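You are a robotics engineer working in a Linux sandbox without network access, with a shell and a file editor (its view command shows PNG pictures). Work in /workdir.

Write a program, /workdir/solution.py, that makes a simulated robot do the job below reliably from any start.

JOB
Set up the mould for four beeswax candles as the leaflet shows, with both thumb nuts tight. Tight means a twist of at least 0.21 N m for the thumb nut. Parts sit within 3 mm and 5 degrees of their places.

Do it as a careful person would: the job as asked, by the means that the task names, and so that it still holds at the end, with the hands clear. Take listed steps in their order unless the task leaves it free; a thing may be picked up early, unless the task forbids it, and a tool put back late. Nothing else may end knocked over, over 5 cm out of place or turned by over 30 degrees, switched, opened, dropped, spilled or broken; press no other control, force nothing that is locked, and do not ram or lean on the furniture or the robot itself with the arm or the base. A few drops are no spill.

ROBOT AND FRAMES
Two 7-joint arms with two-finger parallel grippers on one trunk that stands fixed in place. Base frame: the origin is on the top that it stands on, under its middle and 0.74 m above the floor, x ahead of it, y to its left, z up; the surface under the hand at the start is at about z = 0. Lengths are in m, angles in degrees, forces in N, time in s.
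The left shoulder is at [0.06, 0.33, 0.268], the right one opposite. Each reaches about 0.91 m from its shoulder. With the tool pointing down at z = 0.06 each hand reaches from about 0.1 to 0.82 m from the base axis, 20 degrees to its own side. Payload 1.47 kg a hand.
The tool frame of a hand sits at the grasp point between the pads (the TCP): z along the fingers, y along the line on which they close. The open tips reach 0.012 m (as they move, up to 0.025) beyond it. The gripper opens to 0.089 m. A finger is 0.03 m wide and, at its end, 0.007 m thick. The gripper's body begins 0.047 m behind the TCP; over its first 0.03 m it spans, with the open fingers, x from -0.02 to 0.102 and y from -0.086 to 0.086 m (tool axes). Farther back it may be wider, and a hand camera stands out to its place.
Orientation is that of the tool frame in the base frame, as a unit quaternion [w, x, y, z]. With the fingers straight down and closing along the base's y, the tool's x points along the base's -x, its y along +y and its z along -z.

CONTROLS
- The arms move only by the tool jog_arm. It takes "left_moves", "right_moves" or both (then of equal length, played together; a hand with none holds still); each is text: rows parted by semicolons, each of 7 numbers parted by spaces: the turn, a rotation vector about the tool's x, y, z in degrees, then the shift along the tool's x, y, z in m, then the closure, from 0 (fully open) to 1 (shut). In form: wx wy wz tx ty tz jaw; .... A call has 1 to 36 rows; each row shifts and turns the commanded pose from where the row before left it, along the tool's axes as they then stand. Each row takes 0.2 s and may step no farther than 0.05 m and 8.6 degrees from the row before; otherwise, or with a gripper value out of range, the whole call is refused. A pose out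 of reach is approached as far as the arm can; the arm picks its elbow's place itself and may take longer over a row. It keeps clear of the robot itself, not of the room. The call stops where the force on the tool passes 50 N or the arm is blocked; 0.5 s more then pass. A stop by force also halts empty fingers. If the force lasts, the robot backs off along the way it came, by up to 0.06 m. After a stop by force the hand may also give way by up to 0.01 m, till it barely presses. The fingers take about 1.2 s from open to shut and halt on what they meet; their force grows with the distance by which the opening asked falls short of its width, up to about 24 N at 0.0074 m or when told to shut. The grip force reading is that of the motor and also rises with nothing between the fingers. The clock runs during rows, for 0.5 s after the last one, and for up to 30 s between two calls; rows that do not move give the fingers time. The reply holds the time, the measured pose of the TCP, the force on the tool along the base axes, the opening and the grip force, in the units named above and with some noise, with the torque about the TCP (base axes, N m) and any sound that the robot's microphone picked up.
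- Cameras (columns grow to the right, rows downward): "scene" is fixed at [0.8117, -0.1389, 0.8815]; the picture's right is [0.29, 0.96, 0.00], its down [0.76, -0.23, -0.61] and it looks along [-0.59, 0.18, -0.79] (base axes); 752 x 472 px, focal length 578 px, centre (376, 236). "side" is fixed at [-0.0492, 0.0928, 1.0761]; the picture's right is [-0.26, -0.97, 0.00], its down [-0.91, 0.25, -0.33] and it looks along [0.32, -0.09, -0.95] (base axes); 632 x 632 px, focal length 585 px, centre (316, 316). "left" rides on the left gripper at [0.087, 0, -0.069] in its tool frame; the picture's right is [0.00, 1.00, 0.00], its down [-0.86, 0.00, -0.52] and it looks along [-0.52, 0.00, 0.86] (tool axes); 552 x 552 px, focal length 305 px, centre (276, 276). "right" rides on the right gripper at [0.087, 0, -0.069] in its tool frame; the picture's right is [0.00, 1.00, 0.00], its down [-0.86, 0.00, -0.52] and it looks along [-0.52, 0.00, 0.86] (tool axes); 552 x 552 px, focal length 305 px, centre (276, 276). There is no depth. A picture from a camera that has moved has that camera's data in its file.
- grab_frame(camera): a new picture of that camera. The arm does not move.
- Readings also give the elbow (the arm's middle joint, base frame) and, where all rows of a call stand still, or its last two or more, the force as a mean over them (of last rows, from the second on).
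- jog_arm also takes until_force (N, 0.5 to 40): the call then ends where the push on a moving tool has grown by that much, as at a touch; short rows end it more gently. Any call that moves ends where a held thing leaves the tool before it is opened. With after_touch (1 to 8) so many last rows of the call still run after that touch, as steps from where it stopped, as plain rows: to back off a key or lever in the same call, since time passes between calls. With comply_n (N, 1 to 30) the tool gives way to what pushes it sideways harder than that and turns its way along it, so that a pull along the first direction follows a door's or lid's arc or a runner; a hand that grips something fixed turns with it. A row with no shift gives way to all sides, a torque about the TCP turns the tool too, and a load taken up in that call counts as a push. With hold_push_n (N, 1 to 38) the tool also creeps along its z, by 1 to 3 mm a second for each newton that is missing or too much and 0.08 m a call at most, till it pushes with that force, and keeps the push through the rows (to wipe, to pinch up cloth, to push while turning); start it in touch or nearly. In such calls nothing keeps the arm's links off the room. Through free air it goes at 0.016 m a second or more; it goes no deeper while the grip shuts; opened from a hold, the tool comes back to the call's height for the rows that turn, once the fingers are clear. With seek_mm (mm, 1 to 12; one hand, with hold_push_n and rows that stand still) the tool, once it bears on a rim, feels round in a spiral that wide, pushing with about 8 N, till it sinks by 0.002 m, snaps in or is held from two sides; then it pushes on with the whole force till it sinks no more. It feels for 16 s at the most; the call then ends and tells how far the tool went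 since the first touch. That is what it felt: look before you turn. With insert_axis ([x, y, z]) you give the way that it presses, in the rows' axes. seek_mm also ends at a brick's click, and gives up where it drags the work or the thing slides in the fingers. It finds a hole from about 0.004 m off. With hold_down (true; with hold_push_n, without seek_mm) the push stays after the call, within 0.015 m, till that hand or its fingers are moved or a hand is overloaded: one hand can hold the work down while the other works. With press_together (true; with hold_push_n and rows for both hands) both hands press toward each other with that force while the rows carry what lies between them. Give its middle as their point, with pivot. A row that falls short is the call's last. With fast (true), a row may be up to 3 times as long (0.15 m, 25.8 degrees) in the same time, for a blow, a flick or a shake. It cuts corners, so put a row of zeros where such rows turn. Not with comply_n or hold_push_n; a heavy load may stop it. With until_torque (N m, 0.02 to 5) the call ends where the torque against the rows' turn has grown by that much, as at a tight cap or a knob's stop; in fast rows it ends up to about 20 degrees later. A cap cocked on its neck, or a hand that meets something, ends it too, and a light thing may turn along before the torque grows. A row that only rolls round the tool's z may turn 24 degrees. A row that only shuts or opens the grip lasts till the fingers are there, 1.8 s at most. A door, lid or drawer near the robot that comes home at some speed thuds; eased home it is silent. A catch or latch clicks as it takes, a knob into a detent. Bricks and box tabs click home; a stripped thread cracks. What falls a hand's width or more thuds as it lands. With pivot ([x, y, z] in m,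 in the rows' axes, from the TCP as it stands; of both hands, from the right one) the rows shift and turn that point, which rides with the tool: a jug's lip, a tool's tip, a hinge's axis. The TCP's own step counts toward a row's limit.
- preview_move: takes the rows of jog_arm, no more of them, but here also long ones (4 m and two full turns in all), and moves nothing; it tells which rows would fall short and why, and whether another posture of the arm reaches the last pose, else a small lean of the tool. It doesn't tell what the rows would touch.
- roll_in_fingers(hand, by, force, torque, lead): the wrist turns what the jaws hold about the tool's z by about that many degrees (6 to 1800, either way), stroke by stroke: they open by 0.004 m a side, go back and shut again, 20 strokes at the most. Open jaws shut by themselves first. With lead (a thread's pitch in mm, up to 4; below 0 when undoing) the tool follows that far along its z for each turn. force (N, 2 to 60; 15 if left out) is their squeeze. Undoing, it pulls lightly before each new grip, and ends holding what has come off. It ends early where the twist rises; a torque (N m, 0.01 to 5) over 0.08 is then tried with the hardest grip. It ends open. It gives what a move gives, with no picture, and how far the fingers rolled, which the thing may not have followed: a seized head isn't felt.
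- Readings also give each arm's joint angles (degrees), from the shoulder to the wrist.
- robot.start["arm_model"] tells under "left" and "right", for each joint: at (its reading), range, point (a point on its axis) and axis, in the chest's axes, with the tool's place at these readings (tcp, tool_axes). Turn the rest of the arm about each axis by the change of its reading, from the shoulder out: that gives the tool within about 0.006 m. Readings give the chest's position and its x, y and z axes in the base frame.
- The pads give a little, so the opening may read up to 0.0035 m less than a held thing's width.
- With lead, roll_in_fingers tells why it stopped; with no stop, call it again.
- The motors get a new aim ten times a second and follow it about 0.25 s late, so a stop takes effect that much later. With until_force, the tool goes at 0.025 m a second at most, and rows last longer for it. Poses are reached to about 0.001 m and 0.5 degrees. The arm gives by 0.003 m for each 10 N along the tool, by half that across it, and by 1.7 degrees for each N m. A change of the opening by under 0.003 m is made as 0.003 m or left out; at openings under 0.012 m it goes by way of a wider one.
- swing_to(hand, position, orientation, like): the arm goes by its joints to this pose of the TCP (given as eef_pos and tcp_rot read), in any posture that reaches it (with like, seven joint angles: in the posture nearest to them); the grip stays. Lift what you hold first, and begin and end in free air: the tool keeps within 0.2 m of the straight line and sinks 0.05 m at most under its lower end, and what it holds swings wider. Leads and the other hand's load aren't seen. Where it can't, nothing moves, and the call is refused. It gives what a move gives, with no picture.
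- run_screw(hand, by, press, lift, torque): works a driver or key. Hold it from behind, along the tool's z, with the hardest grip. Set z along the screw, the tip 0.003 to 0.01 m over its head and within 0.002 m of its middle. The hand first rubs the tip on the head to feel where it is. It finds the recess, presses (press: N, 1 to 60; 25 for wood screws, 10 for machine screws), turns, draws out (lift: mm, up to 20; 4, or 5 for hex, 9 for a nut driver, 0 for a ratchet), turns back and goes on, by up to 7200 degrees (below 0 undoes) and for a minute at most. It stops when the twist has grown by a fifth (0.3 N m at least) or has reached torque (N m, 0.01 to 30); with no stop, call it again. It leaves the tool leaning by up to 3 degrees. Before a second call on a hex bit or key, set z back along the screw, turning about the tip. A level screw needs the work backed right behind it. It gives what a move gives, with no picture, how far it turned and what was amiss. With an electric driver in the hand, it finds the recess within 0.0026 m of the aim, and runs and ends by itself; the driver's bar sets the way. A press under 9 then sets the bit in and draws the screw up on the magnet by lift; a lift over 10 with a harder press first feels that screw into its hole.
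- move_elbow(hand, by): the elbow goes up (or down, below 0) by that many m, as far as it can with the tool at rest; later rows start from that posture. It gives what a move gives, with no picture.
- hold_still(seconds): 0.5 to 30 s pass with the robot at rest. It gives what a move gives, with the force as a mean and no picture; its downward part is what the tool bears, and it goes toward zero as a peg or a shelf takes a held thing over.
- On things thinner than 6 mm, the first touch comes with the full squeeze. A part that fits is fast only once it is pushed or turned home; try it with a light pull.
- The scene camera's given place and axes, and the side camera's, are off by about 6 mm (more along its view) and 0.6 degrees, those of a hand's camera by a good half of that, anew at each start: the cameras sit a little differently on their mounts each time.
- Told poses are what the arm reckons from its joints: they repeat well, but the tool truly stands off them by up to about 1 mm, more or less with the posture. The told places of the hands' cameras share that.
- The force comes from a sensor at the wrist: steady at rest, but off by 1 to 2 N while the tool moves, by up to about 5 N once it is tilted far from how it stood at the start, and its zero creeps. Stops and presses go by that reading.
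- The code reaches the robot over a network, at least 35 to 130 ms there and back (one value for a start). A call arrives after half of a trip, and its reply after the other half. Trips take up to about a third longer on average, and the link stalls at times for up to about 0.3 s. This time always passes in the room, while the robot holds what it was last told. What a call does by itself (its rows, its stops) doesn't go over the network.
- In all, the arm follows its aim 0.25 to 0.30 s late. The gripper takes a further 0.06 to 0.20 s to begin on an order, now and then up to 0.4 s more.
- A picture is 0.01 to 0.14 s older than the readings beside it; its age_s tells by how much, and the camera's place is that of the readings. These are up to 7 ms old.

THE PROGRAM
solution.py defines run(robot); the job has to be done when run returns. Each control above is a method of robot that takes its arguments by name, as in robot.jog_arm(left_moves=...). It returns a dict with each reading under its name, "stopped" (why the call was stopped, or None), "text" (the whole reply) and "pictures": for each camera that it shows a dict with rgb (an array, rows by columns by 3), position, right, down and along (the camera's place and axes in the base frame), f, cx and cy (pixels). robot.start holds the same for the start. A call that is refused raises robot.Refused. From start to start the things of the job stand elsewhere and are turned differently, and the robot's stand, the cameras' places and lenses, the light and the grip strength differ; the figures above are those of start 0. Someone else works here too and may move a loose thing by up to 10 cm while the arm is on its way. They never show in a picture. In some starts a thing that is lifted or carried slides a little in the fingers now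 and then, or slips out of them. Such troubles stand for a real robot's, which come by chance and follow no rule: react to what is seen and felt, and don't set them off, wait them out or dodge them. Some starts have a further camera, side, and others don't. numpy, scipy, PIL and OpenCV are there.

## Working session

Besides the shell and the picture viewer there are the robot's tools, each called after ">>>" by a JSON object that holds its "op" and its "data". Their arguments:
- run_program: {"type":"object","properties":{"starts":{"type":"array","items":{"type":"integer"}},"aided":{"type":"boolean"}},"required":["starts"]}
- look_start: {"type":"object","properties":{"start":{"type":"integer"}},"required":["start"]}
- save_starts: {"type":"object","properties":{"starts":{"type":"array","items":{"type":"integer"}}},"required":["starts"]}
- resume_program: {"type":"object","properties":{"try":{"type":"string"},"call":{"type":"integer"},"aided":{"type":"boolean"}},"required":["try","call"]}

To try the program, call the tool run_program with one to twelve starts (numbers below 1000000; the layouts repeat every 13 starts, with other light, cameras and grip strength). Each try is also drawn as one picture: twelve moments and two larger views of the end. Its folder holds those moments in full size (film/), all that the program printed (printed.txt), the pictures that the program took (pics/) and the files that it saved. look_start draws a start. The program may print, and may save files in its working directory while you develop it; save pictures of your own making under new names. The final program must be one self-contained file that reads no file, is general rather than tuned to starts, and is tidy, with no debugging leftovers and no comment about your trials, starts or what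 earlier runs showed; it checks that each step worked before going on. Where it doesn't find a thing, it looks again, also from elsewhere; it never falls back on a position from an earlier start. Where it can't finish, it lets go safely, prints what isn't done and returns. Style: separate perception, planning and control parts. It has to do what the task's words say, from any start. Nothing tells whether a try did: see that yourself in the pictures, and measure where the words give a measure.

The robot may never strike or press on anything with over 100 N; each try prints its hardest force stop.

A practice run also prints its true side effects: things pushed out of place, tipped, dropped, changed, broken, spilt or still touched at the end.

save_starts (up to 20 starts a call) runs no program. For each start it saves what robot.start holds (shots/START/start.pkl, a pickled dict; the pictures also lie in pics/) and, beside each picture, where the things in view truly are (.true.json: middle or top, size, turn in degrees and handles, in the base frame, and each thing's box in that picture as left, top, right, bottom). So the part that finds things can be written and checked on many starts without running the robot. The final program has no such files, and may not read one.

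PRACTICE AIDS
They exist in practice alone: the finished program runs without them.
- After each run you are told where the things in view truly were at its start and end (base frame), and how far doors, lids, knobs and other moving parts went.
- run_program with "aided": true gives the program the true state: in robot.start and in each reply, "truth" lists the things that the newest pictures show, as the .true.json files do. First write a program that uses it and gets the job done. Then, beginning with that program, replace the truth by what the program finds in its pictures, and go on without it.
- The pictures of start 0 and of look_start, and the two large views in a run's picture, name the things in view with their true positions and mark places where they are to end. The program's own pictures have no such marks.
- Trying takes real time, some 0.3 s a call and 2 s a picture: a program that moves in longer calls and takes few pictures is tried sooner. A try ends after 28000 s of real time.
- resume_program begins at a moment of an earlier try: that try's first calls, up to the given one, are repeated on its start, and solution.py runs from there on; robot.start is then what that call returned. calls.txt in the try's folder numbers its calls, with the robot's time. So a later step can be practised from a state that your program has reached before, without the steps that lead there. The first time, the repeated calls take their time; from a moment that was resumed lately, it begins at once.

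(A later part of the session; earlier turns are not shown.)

```bash
cd /workdir; cat dev/p6.py; cat dev/d1.py; cat runs/024_start2/trace.txt | head -150; ls runs/024_start2 runs/024_start2/film
```

```text
exec(open('/workdir/dev/lib.py').read())
import time
def loadm(run,idx):
    L=pickle.load(open(f'/workdir/runs/{run}/log.pkl','rb')); vs=[]
    for k in idx:
        l=L[k]; c=Camera(); c.mount=l['mount']; s=l['side']; v=View(l['pic'],l['read'][s+'_eef_pos'],l['read'][s+'_grip_width'],c); v.k=k; v.tag=s; vs.append(v)
    return vs
if __name__=='__main__':
  lying=lambda h,c,t=90: shift(z=h)@turn(Y,t)@shift(z=-c)
  RS=[(TUBE,lying(.02,.04),.02,np.arange(0,180,6),.04),(PIN,lying(.0074,.105,86.5),.006,np.arange(0,360,3),.105),
    (NUT,np.eye(4),.014,[0],.009),(NUT,lying(.005,.009,180),.011,[0],.009),(NUT,lying(.013,.009),.013,np.arange(0,360,15),.009),
    (PAN,np.eye(4),.004,np.arange(0,180,1.5),0),(BAR,np.eye(4),.01,np.arange(0,180,1.),0)]
  items=[]
  for s in (0,2,3):
    vs=loadm(f'025_start{s}',[-4,-3]); got=[]
    for part,rest,lev,yaws,c in RS:
        t0=time.time(); out=[]
        for sup in (0,.01,.02):
            for p in candidates(part,raised(rest,sup),lev+sup,yaws,vs,(0.33,0.02),(0.17,0.2),4 if part in(TUBE,PIN,NUT) else 1):
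                ab=carried(p,c*Z); 
                p=search(part,p,vs,[.006,.006,.008,10,10,5] if part in (TUBE,PIN,NUT) else [.006,.006,.008,6,6,2],ab); p=refine(part,p,vs,[.002,.002,.002,2,2,2],ab)
                out.append((agreement(part,p,vs),hue_shown(part,p,vs),p))
        out.sort(key=lambda o:-o[0]*min(1,o[1]/.6)); keep=[]
        for o in out:
            if all(np.linalg.norm(carried(o[2],part.middle)-carried(k[2],part.middle))>0.012 for k in keep): keep.append(o)
        print(s,part.name[-4:],f'{time.time()-t0:.0f}s',*[f"{(carried(p,part.middle)*1000).round().astype(int)} t{angle_between(p[:3,2],Z):.0f} a{a:.2f} h{h:.1f} |" for a,h,p in keep[:4]])
        got+=[(part,p) for a,h,p in keep if a>0.7 and h>0.5]
    items.append((vs[0],got))
  show(items,sc=1)

def run(robot):
    job=Job(robot); job.prepare()
    rng=np.random.default_rng(int(abs(robot.start['left_eef_pos'][0])*1e4))
    L,R=job.arms['left'],job.arms['right']
    for part in (TUBE,PAN,NUT,NUT,BAR,PIN,PIN,TUBE):
        try:
            arm=job.take(part)
            yaw=heading(job.foot[arm.side])+(-90 if part is NUT else 0 if arm.side=='left' else 180)
            g=arm.above_all(plan_seating(part,arm.held,job.foot[arm.side]@shift(0,0,0.02),yaw))
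            g=shift(rng.uniform(0.04,0.12))@g; f=rng.uniform(0.3,0.9)
            a=arm.aim; arm.swing(pose_of(a[:3,3]*(1-f)+f*g[:3,3],g[:3,:3]))
            arm.part=None; rows=arm._rows([shift(*(0.06*unit(g[:3,3]-a[:3,3])))@arm.aim],0.02,8)
            for r in rows: r[6]=1-(GRIPS[part].width+0.012)/0.089
            arm.jog(rows); arm.aim=arm.pose; arm.jaw=rows[0][6]; trace('dropped',part.name,arm.pose); arm.open_to(0.089)
        except Setback as e: trace('setback',e)
    for arm in (R,L):
        job.use(arm); arm.open_to(0.089)
        for spot in ((0.33,0.0),(0.3,0.26*arm.mirror)):
            for yaw in (180,-90*arm.mirror):
                arm.travel(hand_down((*spot,0.28),yaw)@shift(0.03)); arm.look()
        job.park(arm)
    T=robot.grab_frame(camera='scene').get('truth',[])
    trace('TRUTH',[(t['name'],t['centre'],t['yaw'],t['tilt'],t['foot_top_z']) for t in T])
t34 p5 foot right <224.6 20.1 -0.0|-0.0 -0.0 -93.2> [1.22 1.19 1.26 1.24 1.22]
t41 p7 survey tube[ 209 -280] tube[ 289 -280] tube[ 289 -180] tube[ 210 -180]  pin[ 357 -255]  pin[ 357 -307]  pin[ 358 -207]  pin[ 358 -156]
t67 p13 foot left <223.6 20.2 0.0|-0.0 -0.0 -92.9> [1.22 1.22 1.22 1.21 1.2]
t74 p15 survey  pan[348 337]  bar[276 330]  nut[212 374]  nut[221 275]
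t88 p16 see tube <-1.2 -0.2 0.0|0.0 0.0 0.0> 1.13 1
t91 p17 see tube <0.0 0.1 0.0|0.0 0.0 0.0> 1.14 1
t93 p17 took tube right <288.0 -181.0 89.2|172.3 51.6 0.2> 40 27.8
t98 p18 hold <-0.2 0.4 -0.1|-0.1 0.1 -0.0> 1.21
t98 p18 mould <-0.2 -0.4 0.0|0.0 0.0 -0.1> 1.01 0.68
t101 p19 hold <-0.0 -0.0 -0.2|-0.1 0.2 -0.0> 1.25
t104 p19 entry False <-0.3 0.3 -2.9|0.1 0.2 0.1>
t105 p19 down True 0.3 [ 0.2 -0.4  0.2]
t108 p20 seated tube <-0.0 0.4 0.3|0.0 0.0 -0.0> 1.16
t115 p21 see tube <-1.0 -0.1 0.0|0.0 0.0 0.0> 1.17 1
t118 p22 see tube <-0.1 -0.1 0.0|0.0 0.0 0.0> 1.19 1
t120 p22 took tube right <287.5 -280.6 90.1|178.8 19.1 -0.2> 38.9 28.0
t125 p23 hold <-0.3 0.2 0.2|-0.2 0.2 -0.0> 1.26
t125 p23 mould <-0.0 0.9 0.0|0.0 0.0 -0.2> 0.95 0.59
t128 p24 hold <-0.1 -0.1 0.1|-0.2 0.0 0.0> 1.26
t130 p24 entry False <0.2 0.7 -2.5|0.1 0.1 -0.2>
t132 p24 down True 0.3 [ 0.2 -0.6  0.2]
t134 p25 seated tube <-0.1 -0.7 0.4|0.0 0.0 0.0> 1.28
t135 p25 miss [ 1.1 -0.7  0.5] [0. 0. 0.]
t142 p26 see tube <-1.4 -0.2 0.0|0.0 0.0 0.0> 1.15 1
t144 p27 see tube <-0.0 -0.2 0.0|0.0 0.0 0.0> 1.14 1
t147 p27 took tube right <207.9 -180.6 89.6|166.1 69.1 0.0> 38.4 27.9
t152 p28 hold <-0.5 0.4 0.3|-0.1 0.2 0.0> 1.26
t152 p28 mould <-0.6 0.3 0.0|0.0 0.0 -0.0> 0.93 0.65
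t155 p29 hold <-0.1 -0.1 0.1|-0.1 -0.0 -0.0> 1.23
t157 p29 entry False <0.1 0.5 -2.9|-0.0 0.0 -0.0>
t159 p29 down True 0.3 [-0.4 -0.5  0.1]
t161 p30 seated tube <0.3 -0.7 0.5|0.0 0.0 -0.0> 1.28
t169 p31 see tube <-0.9 -0.8 0.0|0.0 0.0 0.0> 1.2 1
t172 p32 see tube <-0.2 -0.0 0.0|0.0 0.0 0.0> 1.14 1
t174 p32 took tube right <207.8 -281.0 90.5|177.6 29.2 0.0> 39.1 27.8
t179 p33 hold <0.2 0.3 0.6|-0.1 0.3 -0.0> 1.25
t179 p33 mould <0.6 0.7 0.0|0.0 0.0 -0.1> 0.96 0.58
t183 p34 hold <-0.1 -0.0 0.1|-0.1 0.0 0.0> 1.16
t185 p34 entry False <0.1 0.1 -2.8|-0.1 0.1 -0.1>
t186 p34 down True 0.3 [ 0.  -0.4  0.3]
t189 p35 seated tube <0.0 -0.4 0.4|0.0 0.0 -0.0> 1.27
t197 p36 see pouring pan <0.1 0.0 0.0|0.0 0.0 0.2> 0.9 0.83
t200 p37 see pouring pan <-0.0 0.2 0.0|0.0 0.0 0.0> 0.88 0.78
t202 p37 took pouring pan left <348.0 336.8 38.5|-121.3 -132.8 -0.4> 54.1 27.9
t206 p38 hold <-0.3 0.2 0.1|-0.3 0.2 0.1> 0.94
t206 p38 mould <0.5 0.4 0.0|0.0 0.0 0.0> 0.98 -0.15
t209 p39 hold <-0.3 0.1 -0.6|0.2 0.4 0.0> 0.97
t212 p39 entry False <0.2 -0.3 -23.5|-0.2 -0.0 -0.1>
t212 p40 hold <0.0 0.0 0.1|0.3 -0.0 -0.0> 1.05
t214 p40 down True -0.7 [ 0.2 -0.6 -2.2]
t216 p41 seated pouring pan <-0.0 0.1 -1.3|0.0 0.0 0.1> 0.96
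t225 p42 see thumb nut <-0.3 0.8 0.0|0.0 0.0 0.0> 1.14 0.9
t228 p43 see thumb nut <-0.0 0.0 0.0|0.0 0.0 0.0> 1.13 0.7
t230 p43 took thumb nut left <222.9 275.1 37.2|-176.5 29.8 7.9> 26 27.4
t233 p44 hold <0.5 -0.3 1.0|0.1 -0.7 0.0> 1.34
t233 p44 mould <-0.3 0.5 0.0|0.0 0.0 0.0> 0.92 0.3
t235 p45 hold <0.0 -0.0 0.0|0.0 -0.1 0.0> 1.37
t238 p45 entry False <-0.9 -0.3 -12.0|0.2 0.0 -0.1>
t240 p45 down True 0.3 [ 0.3 -0.4  0.1]
t242 p46 seated thumb nut <0.1 0.1 0.8|0.0 0.0 -0.0> 0.91
t258 p46 nut 108.2 121.8 2034
t339 p46 nut 108.2 116.7 565
t381 p46 nut 108.2 114.9 46
t390 p47 see thumb nut <-0.2 0.3 0.0|0.0 0.0 0.0> 1.17 0.81
t393 p48 see thumb nut <-0.1 -0.1 0.0|0.0 0.0 0.0> 1.16 0.64
t395 p48 took thumb nut left <214.0 375.2 37.1|177.4 25.5 -7.9> 27.1 28.5
t400 p49 hold <0.6 -0.3 0.5|0.0 -0.3 0.0> 1.37
t400 p49 mould <-0.5 -0.2 0.0|0.0 0.0 -0.2> 0.93 0.32
t403 p50 hold <0.2 -0.0 -0.1|0.0 -0.2 0.0> 1.33
t405 p50 entry False <-1.0 0.3 -12.1|0.0 -0.3 -0.2>
t407 p50 down True 0.2 [0.2 0.3 0.2]
t409 p51 seated thumb nut <0.3 0.1 0.5|0.0 0.0 -0.0> 0.86
t426 p51 nut 107.8 121.5 2034
t507 p51 nut 107.8 116.4 565
t548 p51 nut 107.8 114.4 -12
t562 p51 stroke 26.9 False 140 -0.01 [-0.6 -3.3 -0.4]
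t582 p51 stroke 26.9 False 140 -0.02 [-1.8 -3.3  0.5]
t600 p51 stroke 26 True 70 -0.18 [ 0.3 -1.3  0.2]
t616 p51 stroke 26.9 True 40 -0.15 [ 0.4 -0.7  0.1]
t630 p51 stroke 28.1 True 25 -0.26 [ 0.1 -0.1  0.3]
t640 p52 see wick bar <-0.2 0.6 0.0|0.0 0.0 0.0> 1.24 1
t643 p53 see wick bar <-0.0 -0.1 0.0|0.0 0.0 -0.0> 1.19 1
t645 p53 took wick bar left <275.6 329.5 40.9|121.0 133.1 -0.4> 17.9 27.9
t649 p54 hold <-0.1 0.4 -0.0|-0.0 -0.0 0.1> 1.22
t649 p54 mould <0.8 0.5 0.0|0.0 0.0 0.3> 0.97 -0.14
t652 p55 hold <0.3 -0.0 0.2|0.0 -0.0 -0.0> 1.27
t655 p55 entry False <-0.2 -0.4 -6.0|-0.0 0.3 0.1>
t655 p56 hold <0.0 -0.0 0.0|0.0 0.0 -0.0> 1.34
t656 p56 down True -0.3 [-0.1 -0.2  0.3]
t659 p57 seated wick bar <0.7 -0.2 -0.4|0.0 0.0 -0.2> 1.16
t672 p59 see wick pin <-1.5 -0.3 0.0|0.0 0.0 0.0> 0.63 0.51
t674 p60 see wick pin <0.4 1.5 0.0|0.0 0.0 0.0> 0.74 0.48
t674 p60 pin <-0.4 -1.8 0.0|-0.9 0.2 0.0>
t676 p60 took wick pin right <356.6 -156.8 131.0|127.5 -127.1 0.0> 15.2 27.9
t680 p61 hold <-0.0 -0.5 -0.3|-0.3 0.0 -0.0> 0.91
t680 p61 mould <0.3 -0.7 0.0|0.0 0.0 0.3> 0.94 0.55
t683 p62 hold <-0.0 -0.3 0.0|-0.2 0.0 -0.0> 1
t685 p62 entry False <-1.8 0.8 -90.6|0.2 0.1 -0.0>
t690 p62 down True -0.3 [ 0.3 -0.1  0.3]
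t693 p63 seated wick pin <-0.0 -0.7 0.2|0.0 0.0 -0.0> 0.81
t704 p65 see wick pin <-0.7 -0.6 0.0|0.0 0.0 0.0> 0.65 0.51
t707 p66 see wick pin <0.2 1.5 0.0|0.0 0.0 0.0> 0.66 0.44
t707 p66 pin <1.1 -0.9 0.0|-0.4 -0.6 0.0>
t708 p66 took wick pin right <357.5 -206.8 130.8|127.5 -127.1 0.0> 14.7 27.8
t712 p67 hold <0.0 -0.0 0.0|-0.0 -0.0 -0.0> 0.93
t712 p67 mould <0.0 0.3 0.0|0.0 0.0 -0.0> 0.88 0.51
t715 p68 hold <1.0 -0.5 -0.9|-0.3 -0.0 -0.0> 0.92
t718 p68 entry True <-0.8 0.5 -95.5|-0.1 -0.1 -0.1>
t719 p69 hold <0.0 -0.0 -0.0|-0.1 -0.0 -0.0> 0.99
t721 p69 entry False <-0.9 0.6 -90.5|-0.0 -0.3 -0.1>
t725 p69 down True 17.8 [ 0.5  0.2 -0.7]
t727 p70 hold <0.0 0.1 -0.0|0.0 0.0 0.0> 0.94
t730 p70 entry True <-1.5 1.0 -95.4|0.1 0.4 -0.0>
t731 p71 hold <0.0 0.0 -0.0|-0.0 -0.0 -0.0> 0.94
t733 p71 entry True <-0.5 1.0 -95.4|0.2 -0.1 0.2>
t734 p72 hold <0.0 -0.0 0.1|-0.0 0.0 -0.0> 0.89
t737 p72 entry True <-0.9 0.8 -95.5|-0.1 0.3 0.2>
t738 p73 hold <0.0 0.0 0.0|-0.0 0.0 -0.0> 0.97
t741 p73 entry True <-0.9 0.3 -92.7|-0.2 -0.4 -0.3>
t742 p74 hold <0.0 0.3 -0.0|0.1 -0.0 0.0> 0.92
t745 p74 entry False <-0.4 0.7 -90.1|0.1 -0.2 0.2>
t750 p74 down True -0.9 [ 0.4 -0.1  0.2]
t752 p75 seated wick pin <0.1 -0.6 -0.3|0.0 0.0 -0.0> 0.58
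t763 p77 see wick pin <-1.6 -0.1 0.0|0.0 0.0 0.0> 0.58 0.5
t766 p78 see wick pin <0.6 1.4 0.0|0.0 0.0 0.0> 0.64 0.47
t766 p78 pin <2.3 -2.8 0.1|-1.5 -1.2 0.0>
t768 p78 took wick pin right <355.8 -255.9 130.6|-127.1 127.3 0.0> 15.2 28.2
t772 p79 hold <1.0 -1.2 -1.8|-0.7 -0.0 -0.0> 1
t772 p79 mould <0.4 -0.1 0.0|0.0 0.0 -0.0> 0.81 0.51
t774 p80 hold <-0.0 0.3 -0.0|0.1 -0.0 0.0> 0.87
t777 p80 entry False <-2.2 1.1 -90.5|-0.1 0.1 -0.1>
t781 p80 down True 23.8 [ 0.6  0.  -0.6]
t782 p81 hold <-0.0 0.3 -0.1|0.1 0.0 0.0> 0.96
t785 p81 entry False <-2.9 0.7 -91.3|-0.2 0.1 -0.1>
t788 p81 down True 35.4 [ 0.2 -0.2 -0.6]
t790 p81 miss [-1.5  0.   0.1] [0.  0.2 0. ]
t790 p82 hold <-0.0 0.1 -0.0|0.0 0.0 0.0> 0.84
t792 p82 entry True <-2.8 0.4 -94.4|0.5 -0.1 0.4>
t794 p83 hold <0.0 0.1 0.0|0.0 -0.0 0.0> 0.83
t796 p83 entry True <-2.2 0.1 -94.4|-0.1 -0.0 -0.1>
t797 p84 hold <-0.0 0.0 -0.0|0.0 -0.0 0.0> 0.83
t800 p84 entry True <-2.6 1.5 -94.4|-0.3 0.1 -0.1>
t801 p85 hold <0.0 -0.1 0.0|-0.0 0.0 -0.0> 0.9
t804 p85 entry True <-2.3 0.6 -94.5|-0.2 0.1 -0.1>
t805 p86 hold <0.0 0.1 -0.0|0.0 -0.0 0.0> 0.8
t808 p86 entry True <-2.4 0.2 -94.2|0.5 -0.1 -0.1>
t809 p86 FAILED the wick pin did not go in
runs/024_start2:
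calls.txt
film
film.png
log.pkl
pics
printed.txt
solution.py
trace.txt

runs/024_start2/film:
00_0s.png
01_38s.png
02_71s.png
03_114s.png
04_161s.png
05_200s.png
06_275s.png
07_342s.png
08_474s.png
09_649s.png
10_720s.png
11_809s.png
```

View /workdir/start0/pics/000_scene.png

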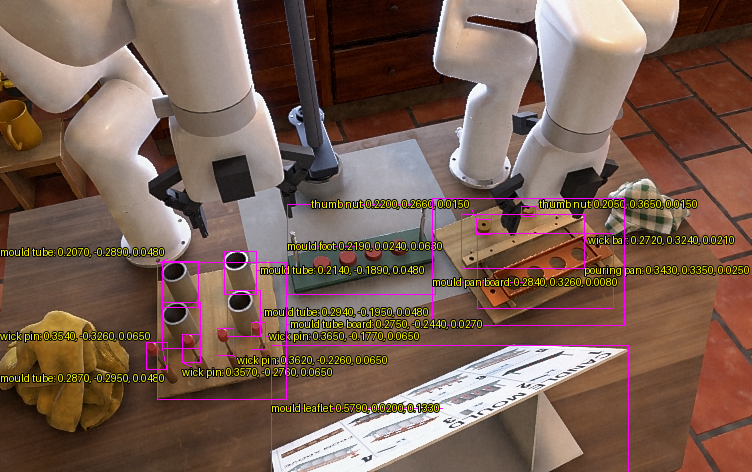

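```bash
cd /workdir; for r in runs/01[2-9]_start0 runs/02[01]_start0; do echo "== $r $(wc -l < $r/printed.txt)"; grep -l -i "torque\|roll_in" $r/solution.py >/dev/null && tail -n 12 $r/printed.txt | cut -c1-260; done | head -130
```

```text
== runs/012_start0 31
over t100.9 r p[216.4 -48.5 226.5] tilt[0. 0.] F[-0.2  0.  -0.9] T[ 0.01 -0.03  0.  ] w38.7 g23.0 J[-18  24  97 118 154 -68   2]  
above t102.6 r p[216.3 -48.2 116.5] tilt[0. 0.] F[ 0.3  0.  -0.7] T[-0.01  0.05  0.  ] w38.7 g23.4 J[ -3  27  79 128 146 -52  10]  
[ 0.      0.0001 -0.0005]
touch t104.8 r p[216.2 -48.3  98. ] tilt[0. 0.] F[ 0.1 -0.5  0.3] T[0.01 0.04 0.02] w38.7 g23.3 J[  1  28  75 129 143 -50  12] stopped in row 6 (right hand): the force on the tool changed by as muc 
park t110.4 r p[ 300.  -359.9  299.7] tilt[-0.1 -0.1] F[ 0.   0.  -0.4] T[0.01 0.   0.  ] w60.1 g0.0 J[-106   38  131  125  152  -83  -55]  
pre t113.1 l p[343.5 334.7 149.7] tilt[0.1 0.1] F[0.  0.2 0.2] T[-0.04  0.    0.  ] w75.1 g0.0 J[-86  23 100 133 152 -54 -50]  
pre t114.6 l p[343.4 334.9  70. ] tilt[0.1 0.1] F[-0.2  0.3 -0.2] T[-0.04 -0.03  0.  ] w75.1 g0.1 J[-65  24  77 139 143 -42 -41]  
grip t118.0 l p[343.  334.6  37.6] tilt[-0.   0.2] F[-0.2  0.   0.7] T[0.09 0.02 0.04] w54.0 g24.3 J[-56  26  68 140 137 -38 -35]  
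lift t120.0 l p[342.7 334.8 198.1] tilt[-0.   0.2] F[ 0.2  0.6 -2. ] T[-0.08  0.02 -0.01] w54.0 g23.6 J[-94  24 110 129 155 -62 -52]  
above t124.2 l p[218.8  24.2 153.8] tilt[0.1 0.2] F[-0.1  0.4 -1.8] T[-0.06 -0.02  0.  ] w54.0 g23.8 J[  2  26  76 120 150 -58   2]  
[ 0.0002  0.0005 -0.0002]
touch t127.3 l p[218.9  23.9 117.7] tilt[0.1 0.2] F[-0.3  0.4 -1.6] T[-0.06 -0.05  0.  ] w54.0 g23.8 J[  7  28  71 122 146 -53   6] stopped in row 11 (left hand): the force on the tool changed by as muc 
== runs/013_start0 8
pre t136.5 l p[208.5 366.3  74.8] tilt[-9.4 -2.7] F[ 0.2  0.3 -0.3] T[-0.05  0.03  0.01] w44.9 g0.1 J[-105   29  106  157  146  -47 -133]  
[('thumb nut', [0.205, 0.365, 0.015]), ('thumb nut', [0.22, 0.266, 0.015])]
grip t139.7 l p[208.8 366.1  37.4] tilt[-9.4 -2.7] F[0.5 0.2 0.2] T[-0.03  0.06  0.  ] w27.6 g24.0 J[ -91   25   90  158  143  -38 -132]  
lift t142.1 l p[270.1 329.7 170.1] tilt[-9.7 -2.5] F[ 0.3  0.1 -0.6] T[-0.03  0.04 -0.01] w27.6 g23.7 J[ -98   28  113  139  157  -64 -134]  
down t147.8 l p[355.1 120.3  29.4] tilt[-9.7 -0. ] F[-0.1  0.2  0.4] T[-0.02 -0.1   0.  ] w27.6 g23.9 J[  -8   46   56  113  141  -53 -111] stopped in row 5 (left hand): the force on the tool changed by as much 
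grip2 t154.2 l p[350.  120.3  30.2] tilt[-0.2  0.1] F[-0.4  0.4  0.2] T[-0.08 -0.06 -0.01] w27.6 g24.0 J[  -6   36   56  123  135  -44 -101]  
above t160.6 l p[222.  138.3 165. ] tilt[-0.1 -0.2] F[-0.1  0.2 -0.6] T[-0.04 -0.02  0.  ] w27.6 g23.9 J[-50  27 117 139 152 -57  -4]  
touch t162.6 l p[222.1 138.5 156.2] tilt[-0.1 -0.1] F[-0.3  0.3  0.7] T[-0.04 -0.03  0.  ] w27.6 g23.7 J[-49  26 115 140 151 -56  -4] stopped in row 7 (left hand): the force on the tool changed by as much 
== runs/014_start0 37
right_tcp_rot: [0.001, 0.708, -0.706, -0.001]
right_contact_force: [0.1, 0.2, -0.2]
right_mean force: [0.14, 0.09, -0.11]
right_ft_torque: [-0.03, 0.02, -0.01]
right_grip_width: 0.0601
right_grip_force: 0.0
right_joint angles: [-105.8, 37.6, 130.6, 124.6, 152.2, -83.0, -55.0]
right_elbow: [0.0571, -0.4871, 0.5209]
chest position: [-0.0, 0.0001, 0.2679]
chest axes: [[1.0, 0.0, 0.0], [0.0, 1.0, 0.0], [0.0, 0.0, 1.0]]
fingers rolled: 720.0
strokes: 5
== runs/015_start0 35
right_mean force: [0.13, 0.15, -0.08]
right_ft_torque: [0.01, -0.01, -0.01]
right_grip_width: 0.0601
right_grip_force: 0.0
right_joint angles: [-105.8, 37.6, 130.6, 124.6, 152.2, -83.0, -55.1]
right_elbow: [0.057, -0.4872, 0.521]
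chest position: [-0.0, 0.0001, 0.2679]
chest axes: [[1.0, 0.0, 0.0], [0.0, 1.0, 0.0], [0.0, 0.0, 1.0]]
stops so far: 1, the hardest at 50 N
stopped: the force on the tool passed its limit at 50 N (the readings are from after the stop); the commanded pose is now the measured one
fingers rolled: 190.0
strokes: 2
== runs/016_start0 21
swung t226.4 l p[222.8 137.6 133.3] tilt[ 0.1 -0.1] F[ 0.1 -0.4  0. ] T[ 0.06  0.01 -0.01] w26.0 g23.5 J[-44  24 110 141 150 -51 -94]  
    [('foot', [0.219, 0.024, 0.063], -92.0), (' pan', [0.218, 0.023, 0.105], -92.0), (' nut', [0.223, 0.138, 0.112], -113.0)]
grip t234.7 l p[222.9 137.3 134.3] tilt[0. 0.] F[-0.4 -1.4  0.2] T[-0.04 -0.02 -0.01] w26.0 g23.5 J[-47  21 110 141 154 -50  80]  
swung t238.9 l p[222.5 137.3 133.7] tilt[-0.  -0.1] F[0.  0.2 0. ] T[-0.01  0.01  0.01] w26.0 g23.4 J[-44  25 110 141 150 -52 -94]  
grip t247.4 l p[222.8 137.5 134.2] tilt[-0.1  0.1] F[0.1 0.9 0. ] T[-0.03  0.   -0.01] w26.0 g24.0 J[-47  21 110 141 154 -50  80]  
turned t250.2 l p[222.5 137.6 133.7] tilt[-0.  -0.1] F[-0.4  1.1  0.1] T[-0.05  0.01  0.02] w26.0 g24.2 J[-26  64 110 148 120 -78 -58]  
grip t257.0 l p[222.5 137.7 133.6] tilt[ 0.1 -0.1] F[-0.6 -0.9  0.2] T[-0.04 -0.04 -0.01] w26.0 g23.4 J[-53  16 113 140 160 -48  72]  
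turned t260.2 l p[222.5 137.5 133.1] tilt[ 0. -0.] F[-0.3  0.3 -0.3] T[ 0.   -0.01  0.  ] w26.0 g23.9 J[-27  63 110 148 121 -77 -59]  
    [('foot', [0.219, 0.024, 0.063], -92.0), (' pan', [0.218, 0.023, 0.105], -92.0), (' nut', [0.223, 0.138, 0.11], 67.0)]
grip t267.0 l p[222.9 137.4 133.3] tilt[-0.1  0.2] F[ 0.7 -0.3  0.6] T[-0.04  0.05 -0.01] w26.0 g23.7 J[-52  15 112 140 161 -48  72]  
turned t270.0 l p[222.4 137.4 133.1] tilt[ 0.1 -0.2] F[-0.2  0.   0.2] T[ 0.    0.02 -0.06] w26.0 g23.9 J[-33  48 109 145 130 -65   0] stopped in row 7 (left hand): the torque grew by the amount asked; the 
    [('foot', [0.219, 0.024, 0.063], -92.0), (' pan', [0.219, 0.023, 0.105], -92.0), (' nut', [0.223, 0.138, 0.109], -44.0)]
== runs/017_start0 34
more t341.0 l p[223.3 137.2 138.7] tilt[0. 0.] F[ 0.2 -0.4 -0.1] T[ 0.01 -0.06  0.02] w7.5 g24.0 J[-40  33 110 142 142 -56  32]  
    [('foot', [0.219, 0.023, 0.063], -92.0), (' pan', [0.219, 0.024, 0.107], -92.0), (' nut', [0.224, 0.137, 0.107], -115.0)]
more t342.3 l p[223.3 137.3 138.7] tilt[0. 0.] F[ 0.3 -0.1  0.3] T[ 0.04 -0.01  0.  ] w7.5 g24.1 J[-39  34 110 142 141 -57  30]  
    [('foot', [0.219, 0.023, 0.063], -92.0), (' pan', [0.219, 0.024, 0.107], -92.0), (' nut', [0.224, 0.137, 0.107], -115.0)]
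more t343.6 l p[223.4 137.2 138.7] tilt[0. 0.] F[-0.1 -0.2  0.4] T[-0.01 -0.02 -0.01] w7.5 g23.8 J[-39  35 110 142 140 -58  28]  
    [('foot', [0.219, 0.023, 0.063], -92.0), (' pan', [0.219, 0.024, 0.107], -92.0), (' nut', [0.224, 0.137, 0.107], -115.0)]
more t344.9 l p[223.4 137.2 138.7] tilt[0. 0.] F[ 0.5 -0.1  0.4] T[ 0.02  0.05 -0.01] w7.5 g23.9 J[-38  36 110 143 140 -58  26]  
    [('foot', [0.219, 0.023, 0.063], -92.0), (' pan', [0.219, 0.024, 0.107], -92.0), (' nut', [0.224, 0.137, 0.107], -115.0)]
more t346.2 l p[223.4 137.  138.7] tilt[ 0.1 -0.1] F[ 0.3 -0.3 -0.1] T[-0.01  0.01  0.01] w7.2 g23.6 J[-38  37 110 143 139 -59  24]  
    [('foot', [0.219, 0.023, 0.063], -92.0), (' pan', [0.219, 0.024, 0.107], -92.0), (' nut', [0.224, 0.137, 0.107], -115.0)]
more t347.5 l p[223.4 137.1 138.7] tilt[0. 0.] F[0.6 0.5 0.3] T[-0.03  0.05  0.05] w7.2 g23.9 J[-37  38 109 143 138 -59  22]  
    [('foot', [0.219, 0.023, 0.063], -92.0), (' pan', [0.219, 0.024, 0.107], -92.0), (' nut', [0.224, 0.137, 0.107], -115.0)]
== runs/018_start0 34
turned 26.0 t400.3 l p[215.4 -90.4 134.9] tilt[ 0.2 -0.1] F[ 1.7  3.2 -0.4] T[-0.03  0.08  0.02] w26.0 g23.9 J[ 24  58  80  98 121 -78 -65]  
top 0.11960581848958929
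turned 26.0 t415.5 l p[215.8 -90.2 134.1] tilt[ 0.2 -0.1] F[ 1.8  3.3 -0.5] T[-0.03 -0.02  0.02] w26.0 g23.8 J[ 24  59  81  98 120 -78 -65]  
turned 26.0 t424.4 l p[216.1 -90.1 134. ] tilt[ 0.2 -0. ] F[2.3 2.1 0.2] T[ 0.05 -0.05  0.02] w26.0 g24.0 J[ 24  59  81  98 120 -78 -65]  
turned 26.0 t433.9 l p[215.5 -90.4 134.2] tilt[ 0.2 -0. ] F[1.3 2.7 0.1] T[0.   0.02 0.02] w26.0 g23.5 J[ 24  58  80  98 121 -78 -65]  
top 0.11760581848958929
turned 26.0 t449.4 l p[215.4 -90.4 134.6] tilt[ 0.3 -0. ] F[-0.3  4.3  0.2] T[ 0.03 -0.02  0.02] w26.0 g23.4 J[ 24  59  81  98 120 -78 -65]  
turned 26.0 t459.2 l p[216.2 -90.2 134.5] tilt[ 0.1 -0.1] F[ 1.2  2.4 -0.4] T[ 0.03 -0.04  0.01] w26.0 g23.9 J[ 24  58  80  98 121 -78 -66]  
turned 26.0 t468.6 l p[215.3 -90.3 134.4] tilt[ 0.1 -0.2] F[-0.4  4.  -0.3] T[-0.04  0.04  0.02] w26.0 g23.8 J[ 24  58  81  98 120 -78 -66]  
top 0.11580581848958929
top 0.11570581848958927
    [('foot', [0.219, 0.024, 0.063], -92.0), (' pan', [0.218, 0.023, 0.105], -92.0), (' nut', [0.223, 0.138, 0.108], -102.0), (' nut', [0.215, -0.09, 0.108], -69.0)]
== runs/019_start0 41
more t568.9 l p[222.4 137.8 134.5] tilt[-0.  -0.2] F[-0.5 -0.2  0.3] T[ 0.09 -0.05  0.05] w26.8 g23.8 J[-27  62 110 147 121 -77 -80]  
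more t570.1 l p[222.4 137.8 134.5] tilt[-0.1 -0.1] F[0.  0.4 0.1] T[-0.03  0.01  0.03] w26.8 g24.6 J[-27  64 110 148 121 -78 -84]  
more t571.3 l p[222.5 137.8 134.5] tilt[-0.2 -0.2] F[ 0.3  0.6 -0.1] T[-0.15  0.09  0.12] w26.8 g23.7 J[-28  61 110 147 122 -76 -90]  
more t572.5 l p[222.5 137.8 134.5] tilt[-0.3 -0. ] F[1.2 3.6 0. ] T[-0.07  0.03  0.08] w26.8 g24.4 J[-27  63 110 147 121 -77 -95]  
more t573.8 l p[222.4 137.8 134.5] tilt[ 0. -0.] F[1.4 3.6 0.4] T[-0.03  0.06  0.06] w26.8 g23.9 J[-26  64 110 148 121 -78 -99]  
more t575.0 l p[222.4 137.8 134.4] tilt[ 0. -0.] F[ 0.6  0.6 -0.4] T[-0.09  0.04  0.15] w26.8 g23.8 J[ -27   61  110  147  122  -76 -105]  
more t576.2 l p[222.5 137.9 134.4] tilt[ 0.  -0.3] F[-0.4  1.3  0.1] T[-0.05 -0.02  0.11] w26.8 g24.0 J[ -27   63  110  148  121  -77 -109]  
more t577.4 l p[222.5 137.8 134.4] tilt[-0.1  0.1] F[ 0.9  3.3 -0.5] T[-0.03 -0.09  0.14] w26.8 g23.7 J[ -26   64  110  148  120  -78 -114]  
more t578.6 l p[222.5 137.8 134.4] tilt[ 0. -0.] F[ 1.7  3.2 -0.5] T[-0.03  0.    0.17] w26.8 g23.8 J[ -27   61  110  147  122  -76 -120]  
more t579.8 l p[222.6 137.8 134.4] tilt[ 0. -0.] F[ 1.2  3.4 -0.5] T[ 0.09 -0.01  0.23] w26.8 g24.3 J[ -27   63  110  147  121  -77 -124]  
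    [('foot', [0.219, 0.024, 0.063], -92.0), (' pan', [0.219, 0.023, 0.105], -92.0), (' nut', [0.223, 0.138, 0.107], 7.0), (' nut', [0.215, -0.09, 0.107], -117.0)]
{'stopped': None, 't': 579.8, 'chest position': [-0.0, 0.0001, 0.2679], 'chest axes': [[1.0, 0.0, 0.0], [0.0, 1.0, 0.0], [0.0, 0.0, 1.0]], 'pictures': {}}
== runs/020_start0 14
top 0.11440581848958928
top 0.11440909166052993
grip t614.5 l p[214.9 -90.4 135.3] tilt[0. 0.] F[ 0.4 -1.8  0.3] T[-0.1  -0.01 -0.1 ] w26.4 g24.2 J[ 41  36  44  93 152 -62  90]  
    [('foot', [0.219, 0.024, 0.063], -92.0), (' pan', [0.219, 0.023, 0.104], -92.0), (' nut', [0.223, 0.138, 0.107], -7.0), (' nut', [0.215, -0.09, 0.107], -117.0)]
-3.7:0.02(26.0) -5.5:0.24(26.0) -7.3:0.28(26.4) -9.5:0.26(26.4) -11.3:0.32(26.8) -13.2:0.29(27.2) -15.5:0.25(27.2) -17.4:0.26(27.6) -19.5:0.20(27.6) -21.4:0.24(27.6) -23.4:0.19(27.9) -25.7:0.12(27.9) -27.5:0.11(27.9) -29.5:0.14(27.9) -31.7:0.07(27.9) -33.7:0.0
    [('foot', [0.219, 0.024, 0.063], -92.0), (' pan', [0.219, 0.023, 0.104], -92.0), (' nut', [0.223, 0.138, 0.107], -7.0), (' nut', [0.215, -0.09, 0.107], -118.0)]
top 0.11460581848958928
grip t658.4 l p[222.8 137.4 134.6] tilt[-0.1  0. ] F[-0.3 -0.3 -0.1] T[-0.18  0.05  0.  ] w27.6 g23.6 J[-46  22 110 141 153 -50  81]  
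    [('foot', [0.219, 0.024, 0.063], -92.0), (' pan', [0.219, 0.023, 0.104], -92.0), (' nut', [0.223, 0.138, 0.107], -7.0), (' nut', [0.215, -0.09, 0.107], -118.0)]
-4.4:0.18(27.9) -7.6:0.10(27.9) -10.6:0.08(27.9) -13.8:0.06(27.6) -16.7:0.02(27.6) -20.0:0.01(27.2) -23.1:-0.05(26.8) -26.0:-0.12(26.4) -28.7:0.04(26.0) -31.3:0.28(26.0) -34.3:0.27(26.0) -37.3:0.23(26.0) -40.2:0.34(26.4) -43.1:0.22(26.4) -46.4:0.22(26.8) -49.3
    [('foot', [0.219, 0.024, 0.063], -92.0), (' pan', [0.219, 0.023, 0.104], -92.0), (' nut', [0.223, 0.138, 0.107], -19.0), (' nut', [0.215, -0.09, 0.107], -117.0)]
top 0.11440909166052993
== runs/021_start0 27
touch t785.2 r p[219.   47.8 235.3] tilt[-0.2  0.2] F[ 0.2  0.1 -0.2] T[-0.03  0.02  0.  ] w14.8 g24.1 J[ 23  28  63  95 154 -73   2]  
down t789.7 r p[218.8  47.6 150.1] tilt[-0.2  0.1] F[ 0.3 -0.4  0.4] T[-0.02  0.02  0.  ] w14.8 g24.3 J[ 25  32  59 104 149 -62   7] stopped in row 18 (right hand): the force on the tool changed by as mu 
grip t800.9 r p[ 356.5 -275.2  130.5] tilt[-0.2  0. ] F[ 0.5  0.  -0.6] T[0.   0.07 0.  ] w14.8 g24.0 J[-63  26  89 132 146 -53 -40]  
lift t803.6 r p[ 356.3 -275.1  270.9] tilt[-0.2  0. ] F[ 0.1 -0.1 -0.2] T[ 0.    0.03 -0.01] w14.8 g23.5 J[-78  27 111 117 154 -75 -46]  
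above t807.3 r p[217.6  -0.4 250.9] tilt[-0.2  0.1] F[ 0.1  0.2 -0.5] T[-0.04  0.02  0.  ] w14.8 g23.8 J[  2  25  82 105 154 -73   3]  
touch t809.8 r p[217.9  -0.3 235.2] tilt[-0.2  0.1] F[ 0.2 -0.1 -0.4] T[-0.01  0.04  0.  ] w14.8 g24.0 J[  3  26  81 107 153 -71   4]  
down t814.3 r p[218.1  -0.5 149.8] tilt[-0.2  0.1] F[0.1 0.  0.1] T[-0.04  0.03 -0.01] w14.8 g24.0 J[  9  30  73 116 147 -59   9] stopped in row 18 (right hand): the force on the tool changed by as mu 
grip t825.2 r p[ 353.3 -326.7  130.5] tilt[-0.2  0.2] F[ 0.2  0.  -0.3] T[0.   0.03 0.  ] w14.8 g23.9 J[-76  26  92 133 147 -53 -51]  
lift t827.9 r p[ 352.8 -326.3  271.2] tilt[-0.2  0.2] F[ 0.4  0.  -0.5] T[-0.02  0.07  0.  ] w14.8 g23.7 J[-91  28 114 118 154 -75 -55]  
above t831.4 r p[216.  -48.3 251.2] tilt[0. 0.] F[ 0.4 -0.1 -0.4] T[0.01 0.07 0.  ] w14.8 g23.7 J[-19  26 101 115 154 -72   3]  
touch t833.9 r p[216.5 -48.  235.6] tilt[0. 0.] F[ 0.  -0.1 -0.7] T[0.   0.01 0.01] w14.8 g24.3 J[-18  26  99 117 153 -70   4]  
down t838.4 r p[216.3 -48.3 149.9] tilt[0. 0.] F[-0.2  0.2  0.3] T[-0.03  0.01  0.01] w14.8 g23.5 J[ -9  27  86 126 147 -57   8] stopped in row 18 (right hand): the force on the tool changed by as mu 
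```

```bash
cd /workdir; cat runs/023_start1/trace.txt | tail -n 8; echo; tail -n 8 runs/024_start4/trace.txt; echo; grep stroke runs/024_start3/trace.txt; cat runs/024_start3/printed.txt | head
```

```text
t161 p29 down True -0.1 [ 0.5 -0.7  0.7]
t164 p30 seated tube <-0.1 0.2 0.3|0.0 0.0 0.0> 1.22
t172 p31 see tube <-0.5 -0.3 0.0|0.0 0.0 0.0> 1.14 1
t175 p32 see tube <-0.1 0.1 0.0|0.0 0.0 0.0> 1.07 1
t176 p32 took tube right <201.2 -284.0 89.9|177.6 28.4 0.2> 39.6 27.4
t181 p32 STOP right <303.6 -110.3 246.3|155.4 -90.2 0.4> stopped (right hand): the held thing left the tool; the commanded pose is now the measured one
t181 p32 SOUND heard thud
t181 p32 FAILED the tube slipped out of the fingers

t104 p19 down True -0.4 [0.  0.2 0.8]
t106 p20 seated tube <0.4 -0.2 -0.4|0.0 0.0 0.0> 1.02
t114 p21 see tube <0.0 0.6 0.0|0.0 0.0 0.0> 1.1 1
t116 p22 see tube <-0.2 0.1 0.0|0.0 0.0 0.0> 1.1 1
t118 p22 took tube right <293.5 -282.3 89.6|179.0 17.8 0.0> 39.6 27.9
t123 p22 STOP right <299.4 5.4 246.7|140.4 -112.3 0.0> stopped (right hand): the held thing left the tool; the commanded pose is now the measured one
t123 p22 SOUND heard thud
t123 p22 FAILED the tube slipped out of the fingers

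t553 p51 stroke 27.3 True 132 -0.02 [1.2 0.  0. ]
t569 p51 stroke 27.3 True 41 -0.19 [ 0.2  0.4 -0.1]
t581 p51 stroke 27.3 True 0 0.01 [-0.8 -0.1  0.1]
the wick pin did not go in
Not done: the wick pin did not go in
end t 763.0
```

```bash
cd /workdir; grep -E '^-?[0-9]+\.[0-9]:' runs/020_start0/printed.txt; grep -B1 -A14 "^def run" runs/015_start0/solution.py | cut -c1-220; head -8 runs/015_start0/printed.txt | cut -c1-300;  head -16 runs/014_start0/printed.txt | cut -c1-400; grep -A12 "^def run" runs/014_start0/solution.py | cut -c1-220
```

```text
110.8:0.16(26.8) 107.8:0.15(26.8) 105.0:0.22(26.8) 101.9:0.25(26.8) 99.1:0.23(26.8) 95.7:0.18(27.2)
-3.7:0.02(26.0) -5.5:0.24(26.0) -7.3:0.28(26.4) -9.5:0.26(26.4) -11.3:0.32(26.8) -13.2:0.29(27.2) -15.5:0.25(27.2) -17.4:0.26(27.6) -19.5:0.20(27.6) -21.4:0.24(27.6) -23.4:0.19(27.9) -25.7:0.12(27.9) -27.5:0.11(27.9) -29.5:0.14(27.9) -31.7:0.07(27.9) -33.7:0.09(27.6) -35.9:0.03(27.6) -37.9:0.04(27.6) -39.9:0.01(27.2) -41.9:-0.01(27.2) -43.8:-0.04(26.8) -45.8:-0.15(26.4) -47.8:-0.10(26.0) -49.5:0.07(26.0) -51.3:0.28(26.0)
-4.4:0.18(27.9) -7.6:0.10(27.9) -10.6:0.08(27.9) -13.8:0.06(27.6) -16.7:0.02(27.6) -20.0:0.01(27.2) -23.1:-0.05(26.8) -26.0:-0.12(26.4) -28.7:0.04(26.0) -31.3:0.28(26.0) -34.3:0.27(26.0) -37.3:0.23(26.0) -40.2:0.34(26.4) -43.1:0.22(26.4) -46.4:0.22(26.8) -49.3:0.21(27.2) -52.5:0.21(27.6) -55.5:0.16(27.6) -58.6:0.14(27.9) -61.6:0.14(27.9) -64.5:0.08(27.9) -67.8:0.05(27.6) -70.6:0.06(27.6) -73.9:0.02(27.2) -76.9:-0.01(26.8) -80.2:-0.18(26.4) -82.8:-0.09(26.0) -85.4:0.15(26.0) -88.4:0.32(26.4) -91.5:0.24(26.8) -94.5:0.25(27.2) -97.5:0.23(27.6) -100.2:0.22(27.6) -103.5:0.16(27.9) -106.6:0.16(27.9) -109.8:0.08(27.9) -112.7:0.09(27.9) -115.7:0.06(27.6) -119.0:0.04(27.6) -122.0:0.00(27.2)
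        LOG.append(dict(tag=tag,side=s.side,pic=p,read={k:v for k,v in Arm.state.items() if k!='pictures'}))
def run(robot):
    try: main(robot)
    finally: pickle.dump(LOG,open('log.pkl','wb'))
def tr(robot):
    r=robot.grab_frame(camera='left'); print('   ',[(t['name'][-4:],t['centre'],t['yaw']) for t in r.get('truth',[]) if t['name'][-3:] in('nut','pan','oot')])
def main(robot):
    L=Arm(robot,'left'); R=Arm(robot,'right')
    L.show('start'); tr(robot)
    r=L.jog([[0]*6+[1]]*3,hold_push_n=6,seek_mm=3); L.show('seek'); tr(robot)
    L.sync(); L.go(dz=-0.02,step=0.002,until_force=4); L.show('down'); tr(robot)
    for i in range(3):
        r=L.jog([[0,0,20,0,0,0,1]]*2+[[0]*6+[1]]*2,hold_push_n=3); L.show('turn'); tr(robot)
    r=L.jog([[0,0,0,0,0,-0.002,1]]+[[0]*6+[1]]*2); L.show('pull'); tr(robot)
    r=L.jog([[0,0,0,0,0,0.002,1]]+[[0]*6+[1]]*2); L.show('back')
    L.grip(jaw_for(0.036)); tr(robot)
start t162.7 l p[222.1 138.5 156.4] tilt[-0.1 -0.1] F[-0.2  0.2  0.6] T[-0.02 -0.01  0.  ] w27.6 g23.7 J[-49  26 115 140 151 -56  -4]  {'taken': ''}
    [('foot', [0.219, 0.024, 0.063], -92.0), (' pan', [0.219, 0.024, 0.105], -92.0), (' nut', [0.222, 0.139, 0.133], -7.0), (' nut', [0.22, 0.266, 0.015], -82.0)]
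seek t167.5 l p[222.2 137.  137.9] tilt[ 0.6 -0.4] F[0.3 0.  0.5] T[-0.05  0.    0.01] w27.6 g23.5 J[-46  24 112 141 150 -52  -4] stopped in row 3 (left hand): it sank and bears again, or is held from {'the left tool went since the first touch': '[0.0004, -0.0014, -0.0186]'}
    [('foot', [0.219, 0.024, 0.063], -92.0), (' pan', [0.219, 0.024, 0.105], -92.0), (' nut', [0.223, 0.138, 0.115], -7.0), (' nut', [0.22, 0.266, 0.015], -82.0)]
down t168.6 l p[222.2 137.  137.8] tilt[ 0.4 -0.4] F[-0.1  0.1  0.4] T[-0.02 -0.02  0.01] w27.6 g24.2 J[-46  24 112 141 150 -52  -4] stopped in row 2 (left hand): the force on the tool changed by as much 
    [('foot', [0.219, 0.024, 0.063], -92.0), (' pan', [0.219, 0.024, 0.105], -92.0), (' nut', [0.223, 0.138, 0.115], -7.0), (' nut', [0.22, 0.266, 0.015], -82.0)]
turn t170.1 l p[221.9 137.2 137.7] tilt[ 0.2 -0.4] F[-1.3  0.5  3.4] T[ 0.01 -0.03  0.03] w27.6 g24.3 J[-38  37 110 144 138 -58 -29]  
    [('foot', [0.219, 0.024, 0.063], -92.0), (' pan', [0.219, 0.024, 0.105], -92.0), (' nut', [0.223, 0.138, 0.114], -48.0), (' nut', [0.22, 0.266, 0.015], -82.0)]
start t162.7 l p[221.9 138.3 156.4] tilt[-0.1 -0.1] F[-0.2  0.2  0.6] T[-0.02 -0.01  0.  ] w27.6 g23.8 J[-49  26 115 140 151 -56  -4]  {'taken': ''}
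push t164.3 l p[221.9 138.2 156.4] tilt[-0.1 -0.1] F[-0.5  1.2  3.5] T[-0.06 -0.03  0.  ] w27.6 g23.5 J[-49  26 115 140 151 -56  -4]  
turn t165.9 l p[222.2 137.8 151.7] tilt[ 0.1 -0.2] F[-0.1 -0.5 -0.9] T[ 0.   -0.01  0.  ] w27.6 g24.2 J[-38  40 112 142 138 -62 -33]  
turn t167.6 l p[222.6 137.7 144.2] tilt[-0.1  0.3] F[-0.1  0.3 -0.6] T[-0.05 -0.02  0.  ] w27.6 g23.7 J[-31  53 111 145 128 -71 -66]  
turn t169.2 l p[222.4 138.  137.9] tilt[-0.1 -0.2] F[-0.8  0.8  0.7] T[-0.07  0.03 -0.04] w27.6 g24.0 J[ -26   65  111  147  121  -79 -102]  
pull t170.5 l p[222.3 138.1 140.6] tilt[-0.1 -0.2] F[ 0.3  0.5 -0.3] T[-0.07  0.03  0.  ] w27.6 g23.3 J[ -27   63  111  147  122  -78 -103]  
back t171.7 l p[222.3 138.3 137.9] tilt[-0.1 -0.2] F[ 0.4 -0.4  0.7] T[ 0.01  0.05 -0.01] w27.6 g23.7 J[ -27   63  111  147  122  -78 -103]  
roll t226.8 l p[222.9 137.3 135.3] tilt[ 0.  -0.3] F[0.  0.4 0.2] T[-0.06  0.    0.  ] w62.8 g0.0 J[ -27   62  110  147  121  -77 -104]  {'fingers rolled': '720.0', 'strokes': '5'}
4, 0.4209]
right_eef_pos: [0.2999, -0.3599, 0.3]
right_tcp_rot: [0.001, 0.708, -0.706, -0.001]
right_contact_force: [0.1, 0.2, -0.1]
right_mean force: [0.08, 0.16, -0.12]
right_ft_torque: [-0.03, 0.02, -0.01]
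right_grip_width: 0.0601
right_grip_force: 0.0
def run(robot):
    try: main(robot)
    finally: pickle.dump(LOG,open('log.pkl','wb'))
def main(robot):
    L=Arm(robot,'left'); R=Arm(robot,'right')
    L.show('start')
    L.jog([[0]*6+[1]]*5,hold_push_n=4); L.show('push')
    for i in range(3):
        r=L.jog([[0,0,15,0,0,0,1]]*3+[[0]*6+[1]]*2,hold_push_n=4); L.show('turn')
    L.snap('turned')
    r=L.jog([[0,0,-15,0,0,0,1]]*0+[[0,0,0,0,0,-0.003,1]]+[[0]*6+[1]]*2); L.show('pull')
    r=L.jog([[0,0,0,0,0,0.003,1]]+[[0]*6+[1]]*2); L.show('back')
    for i in range(2):
```

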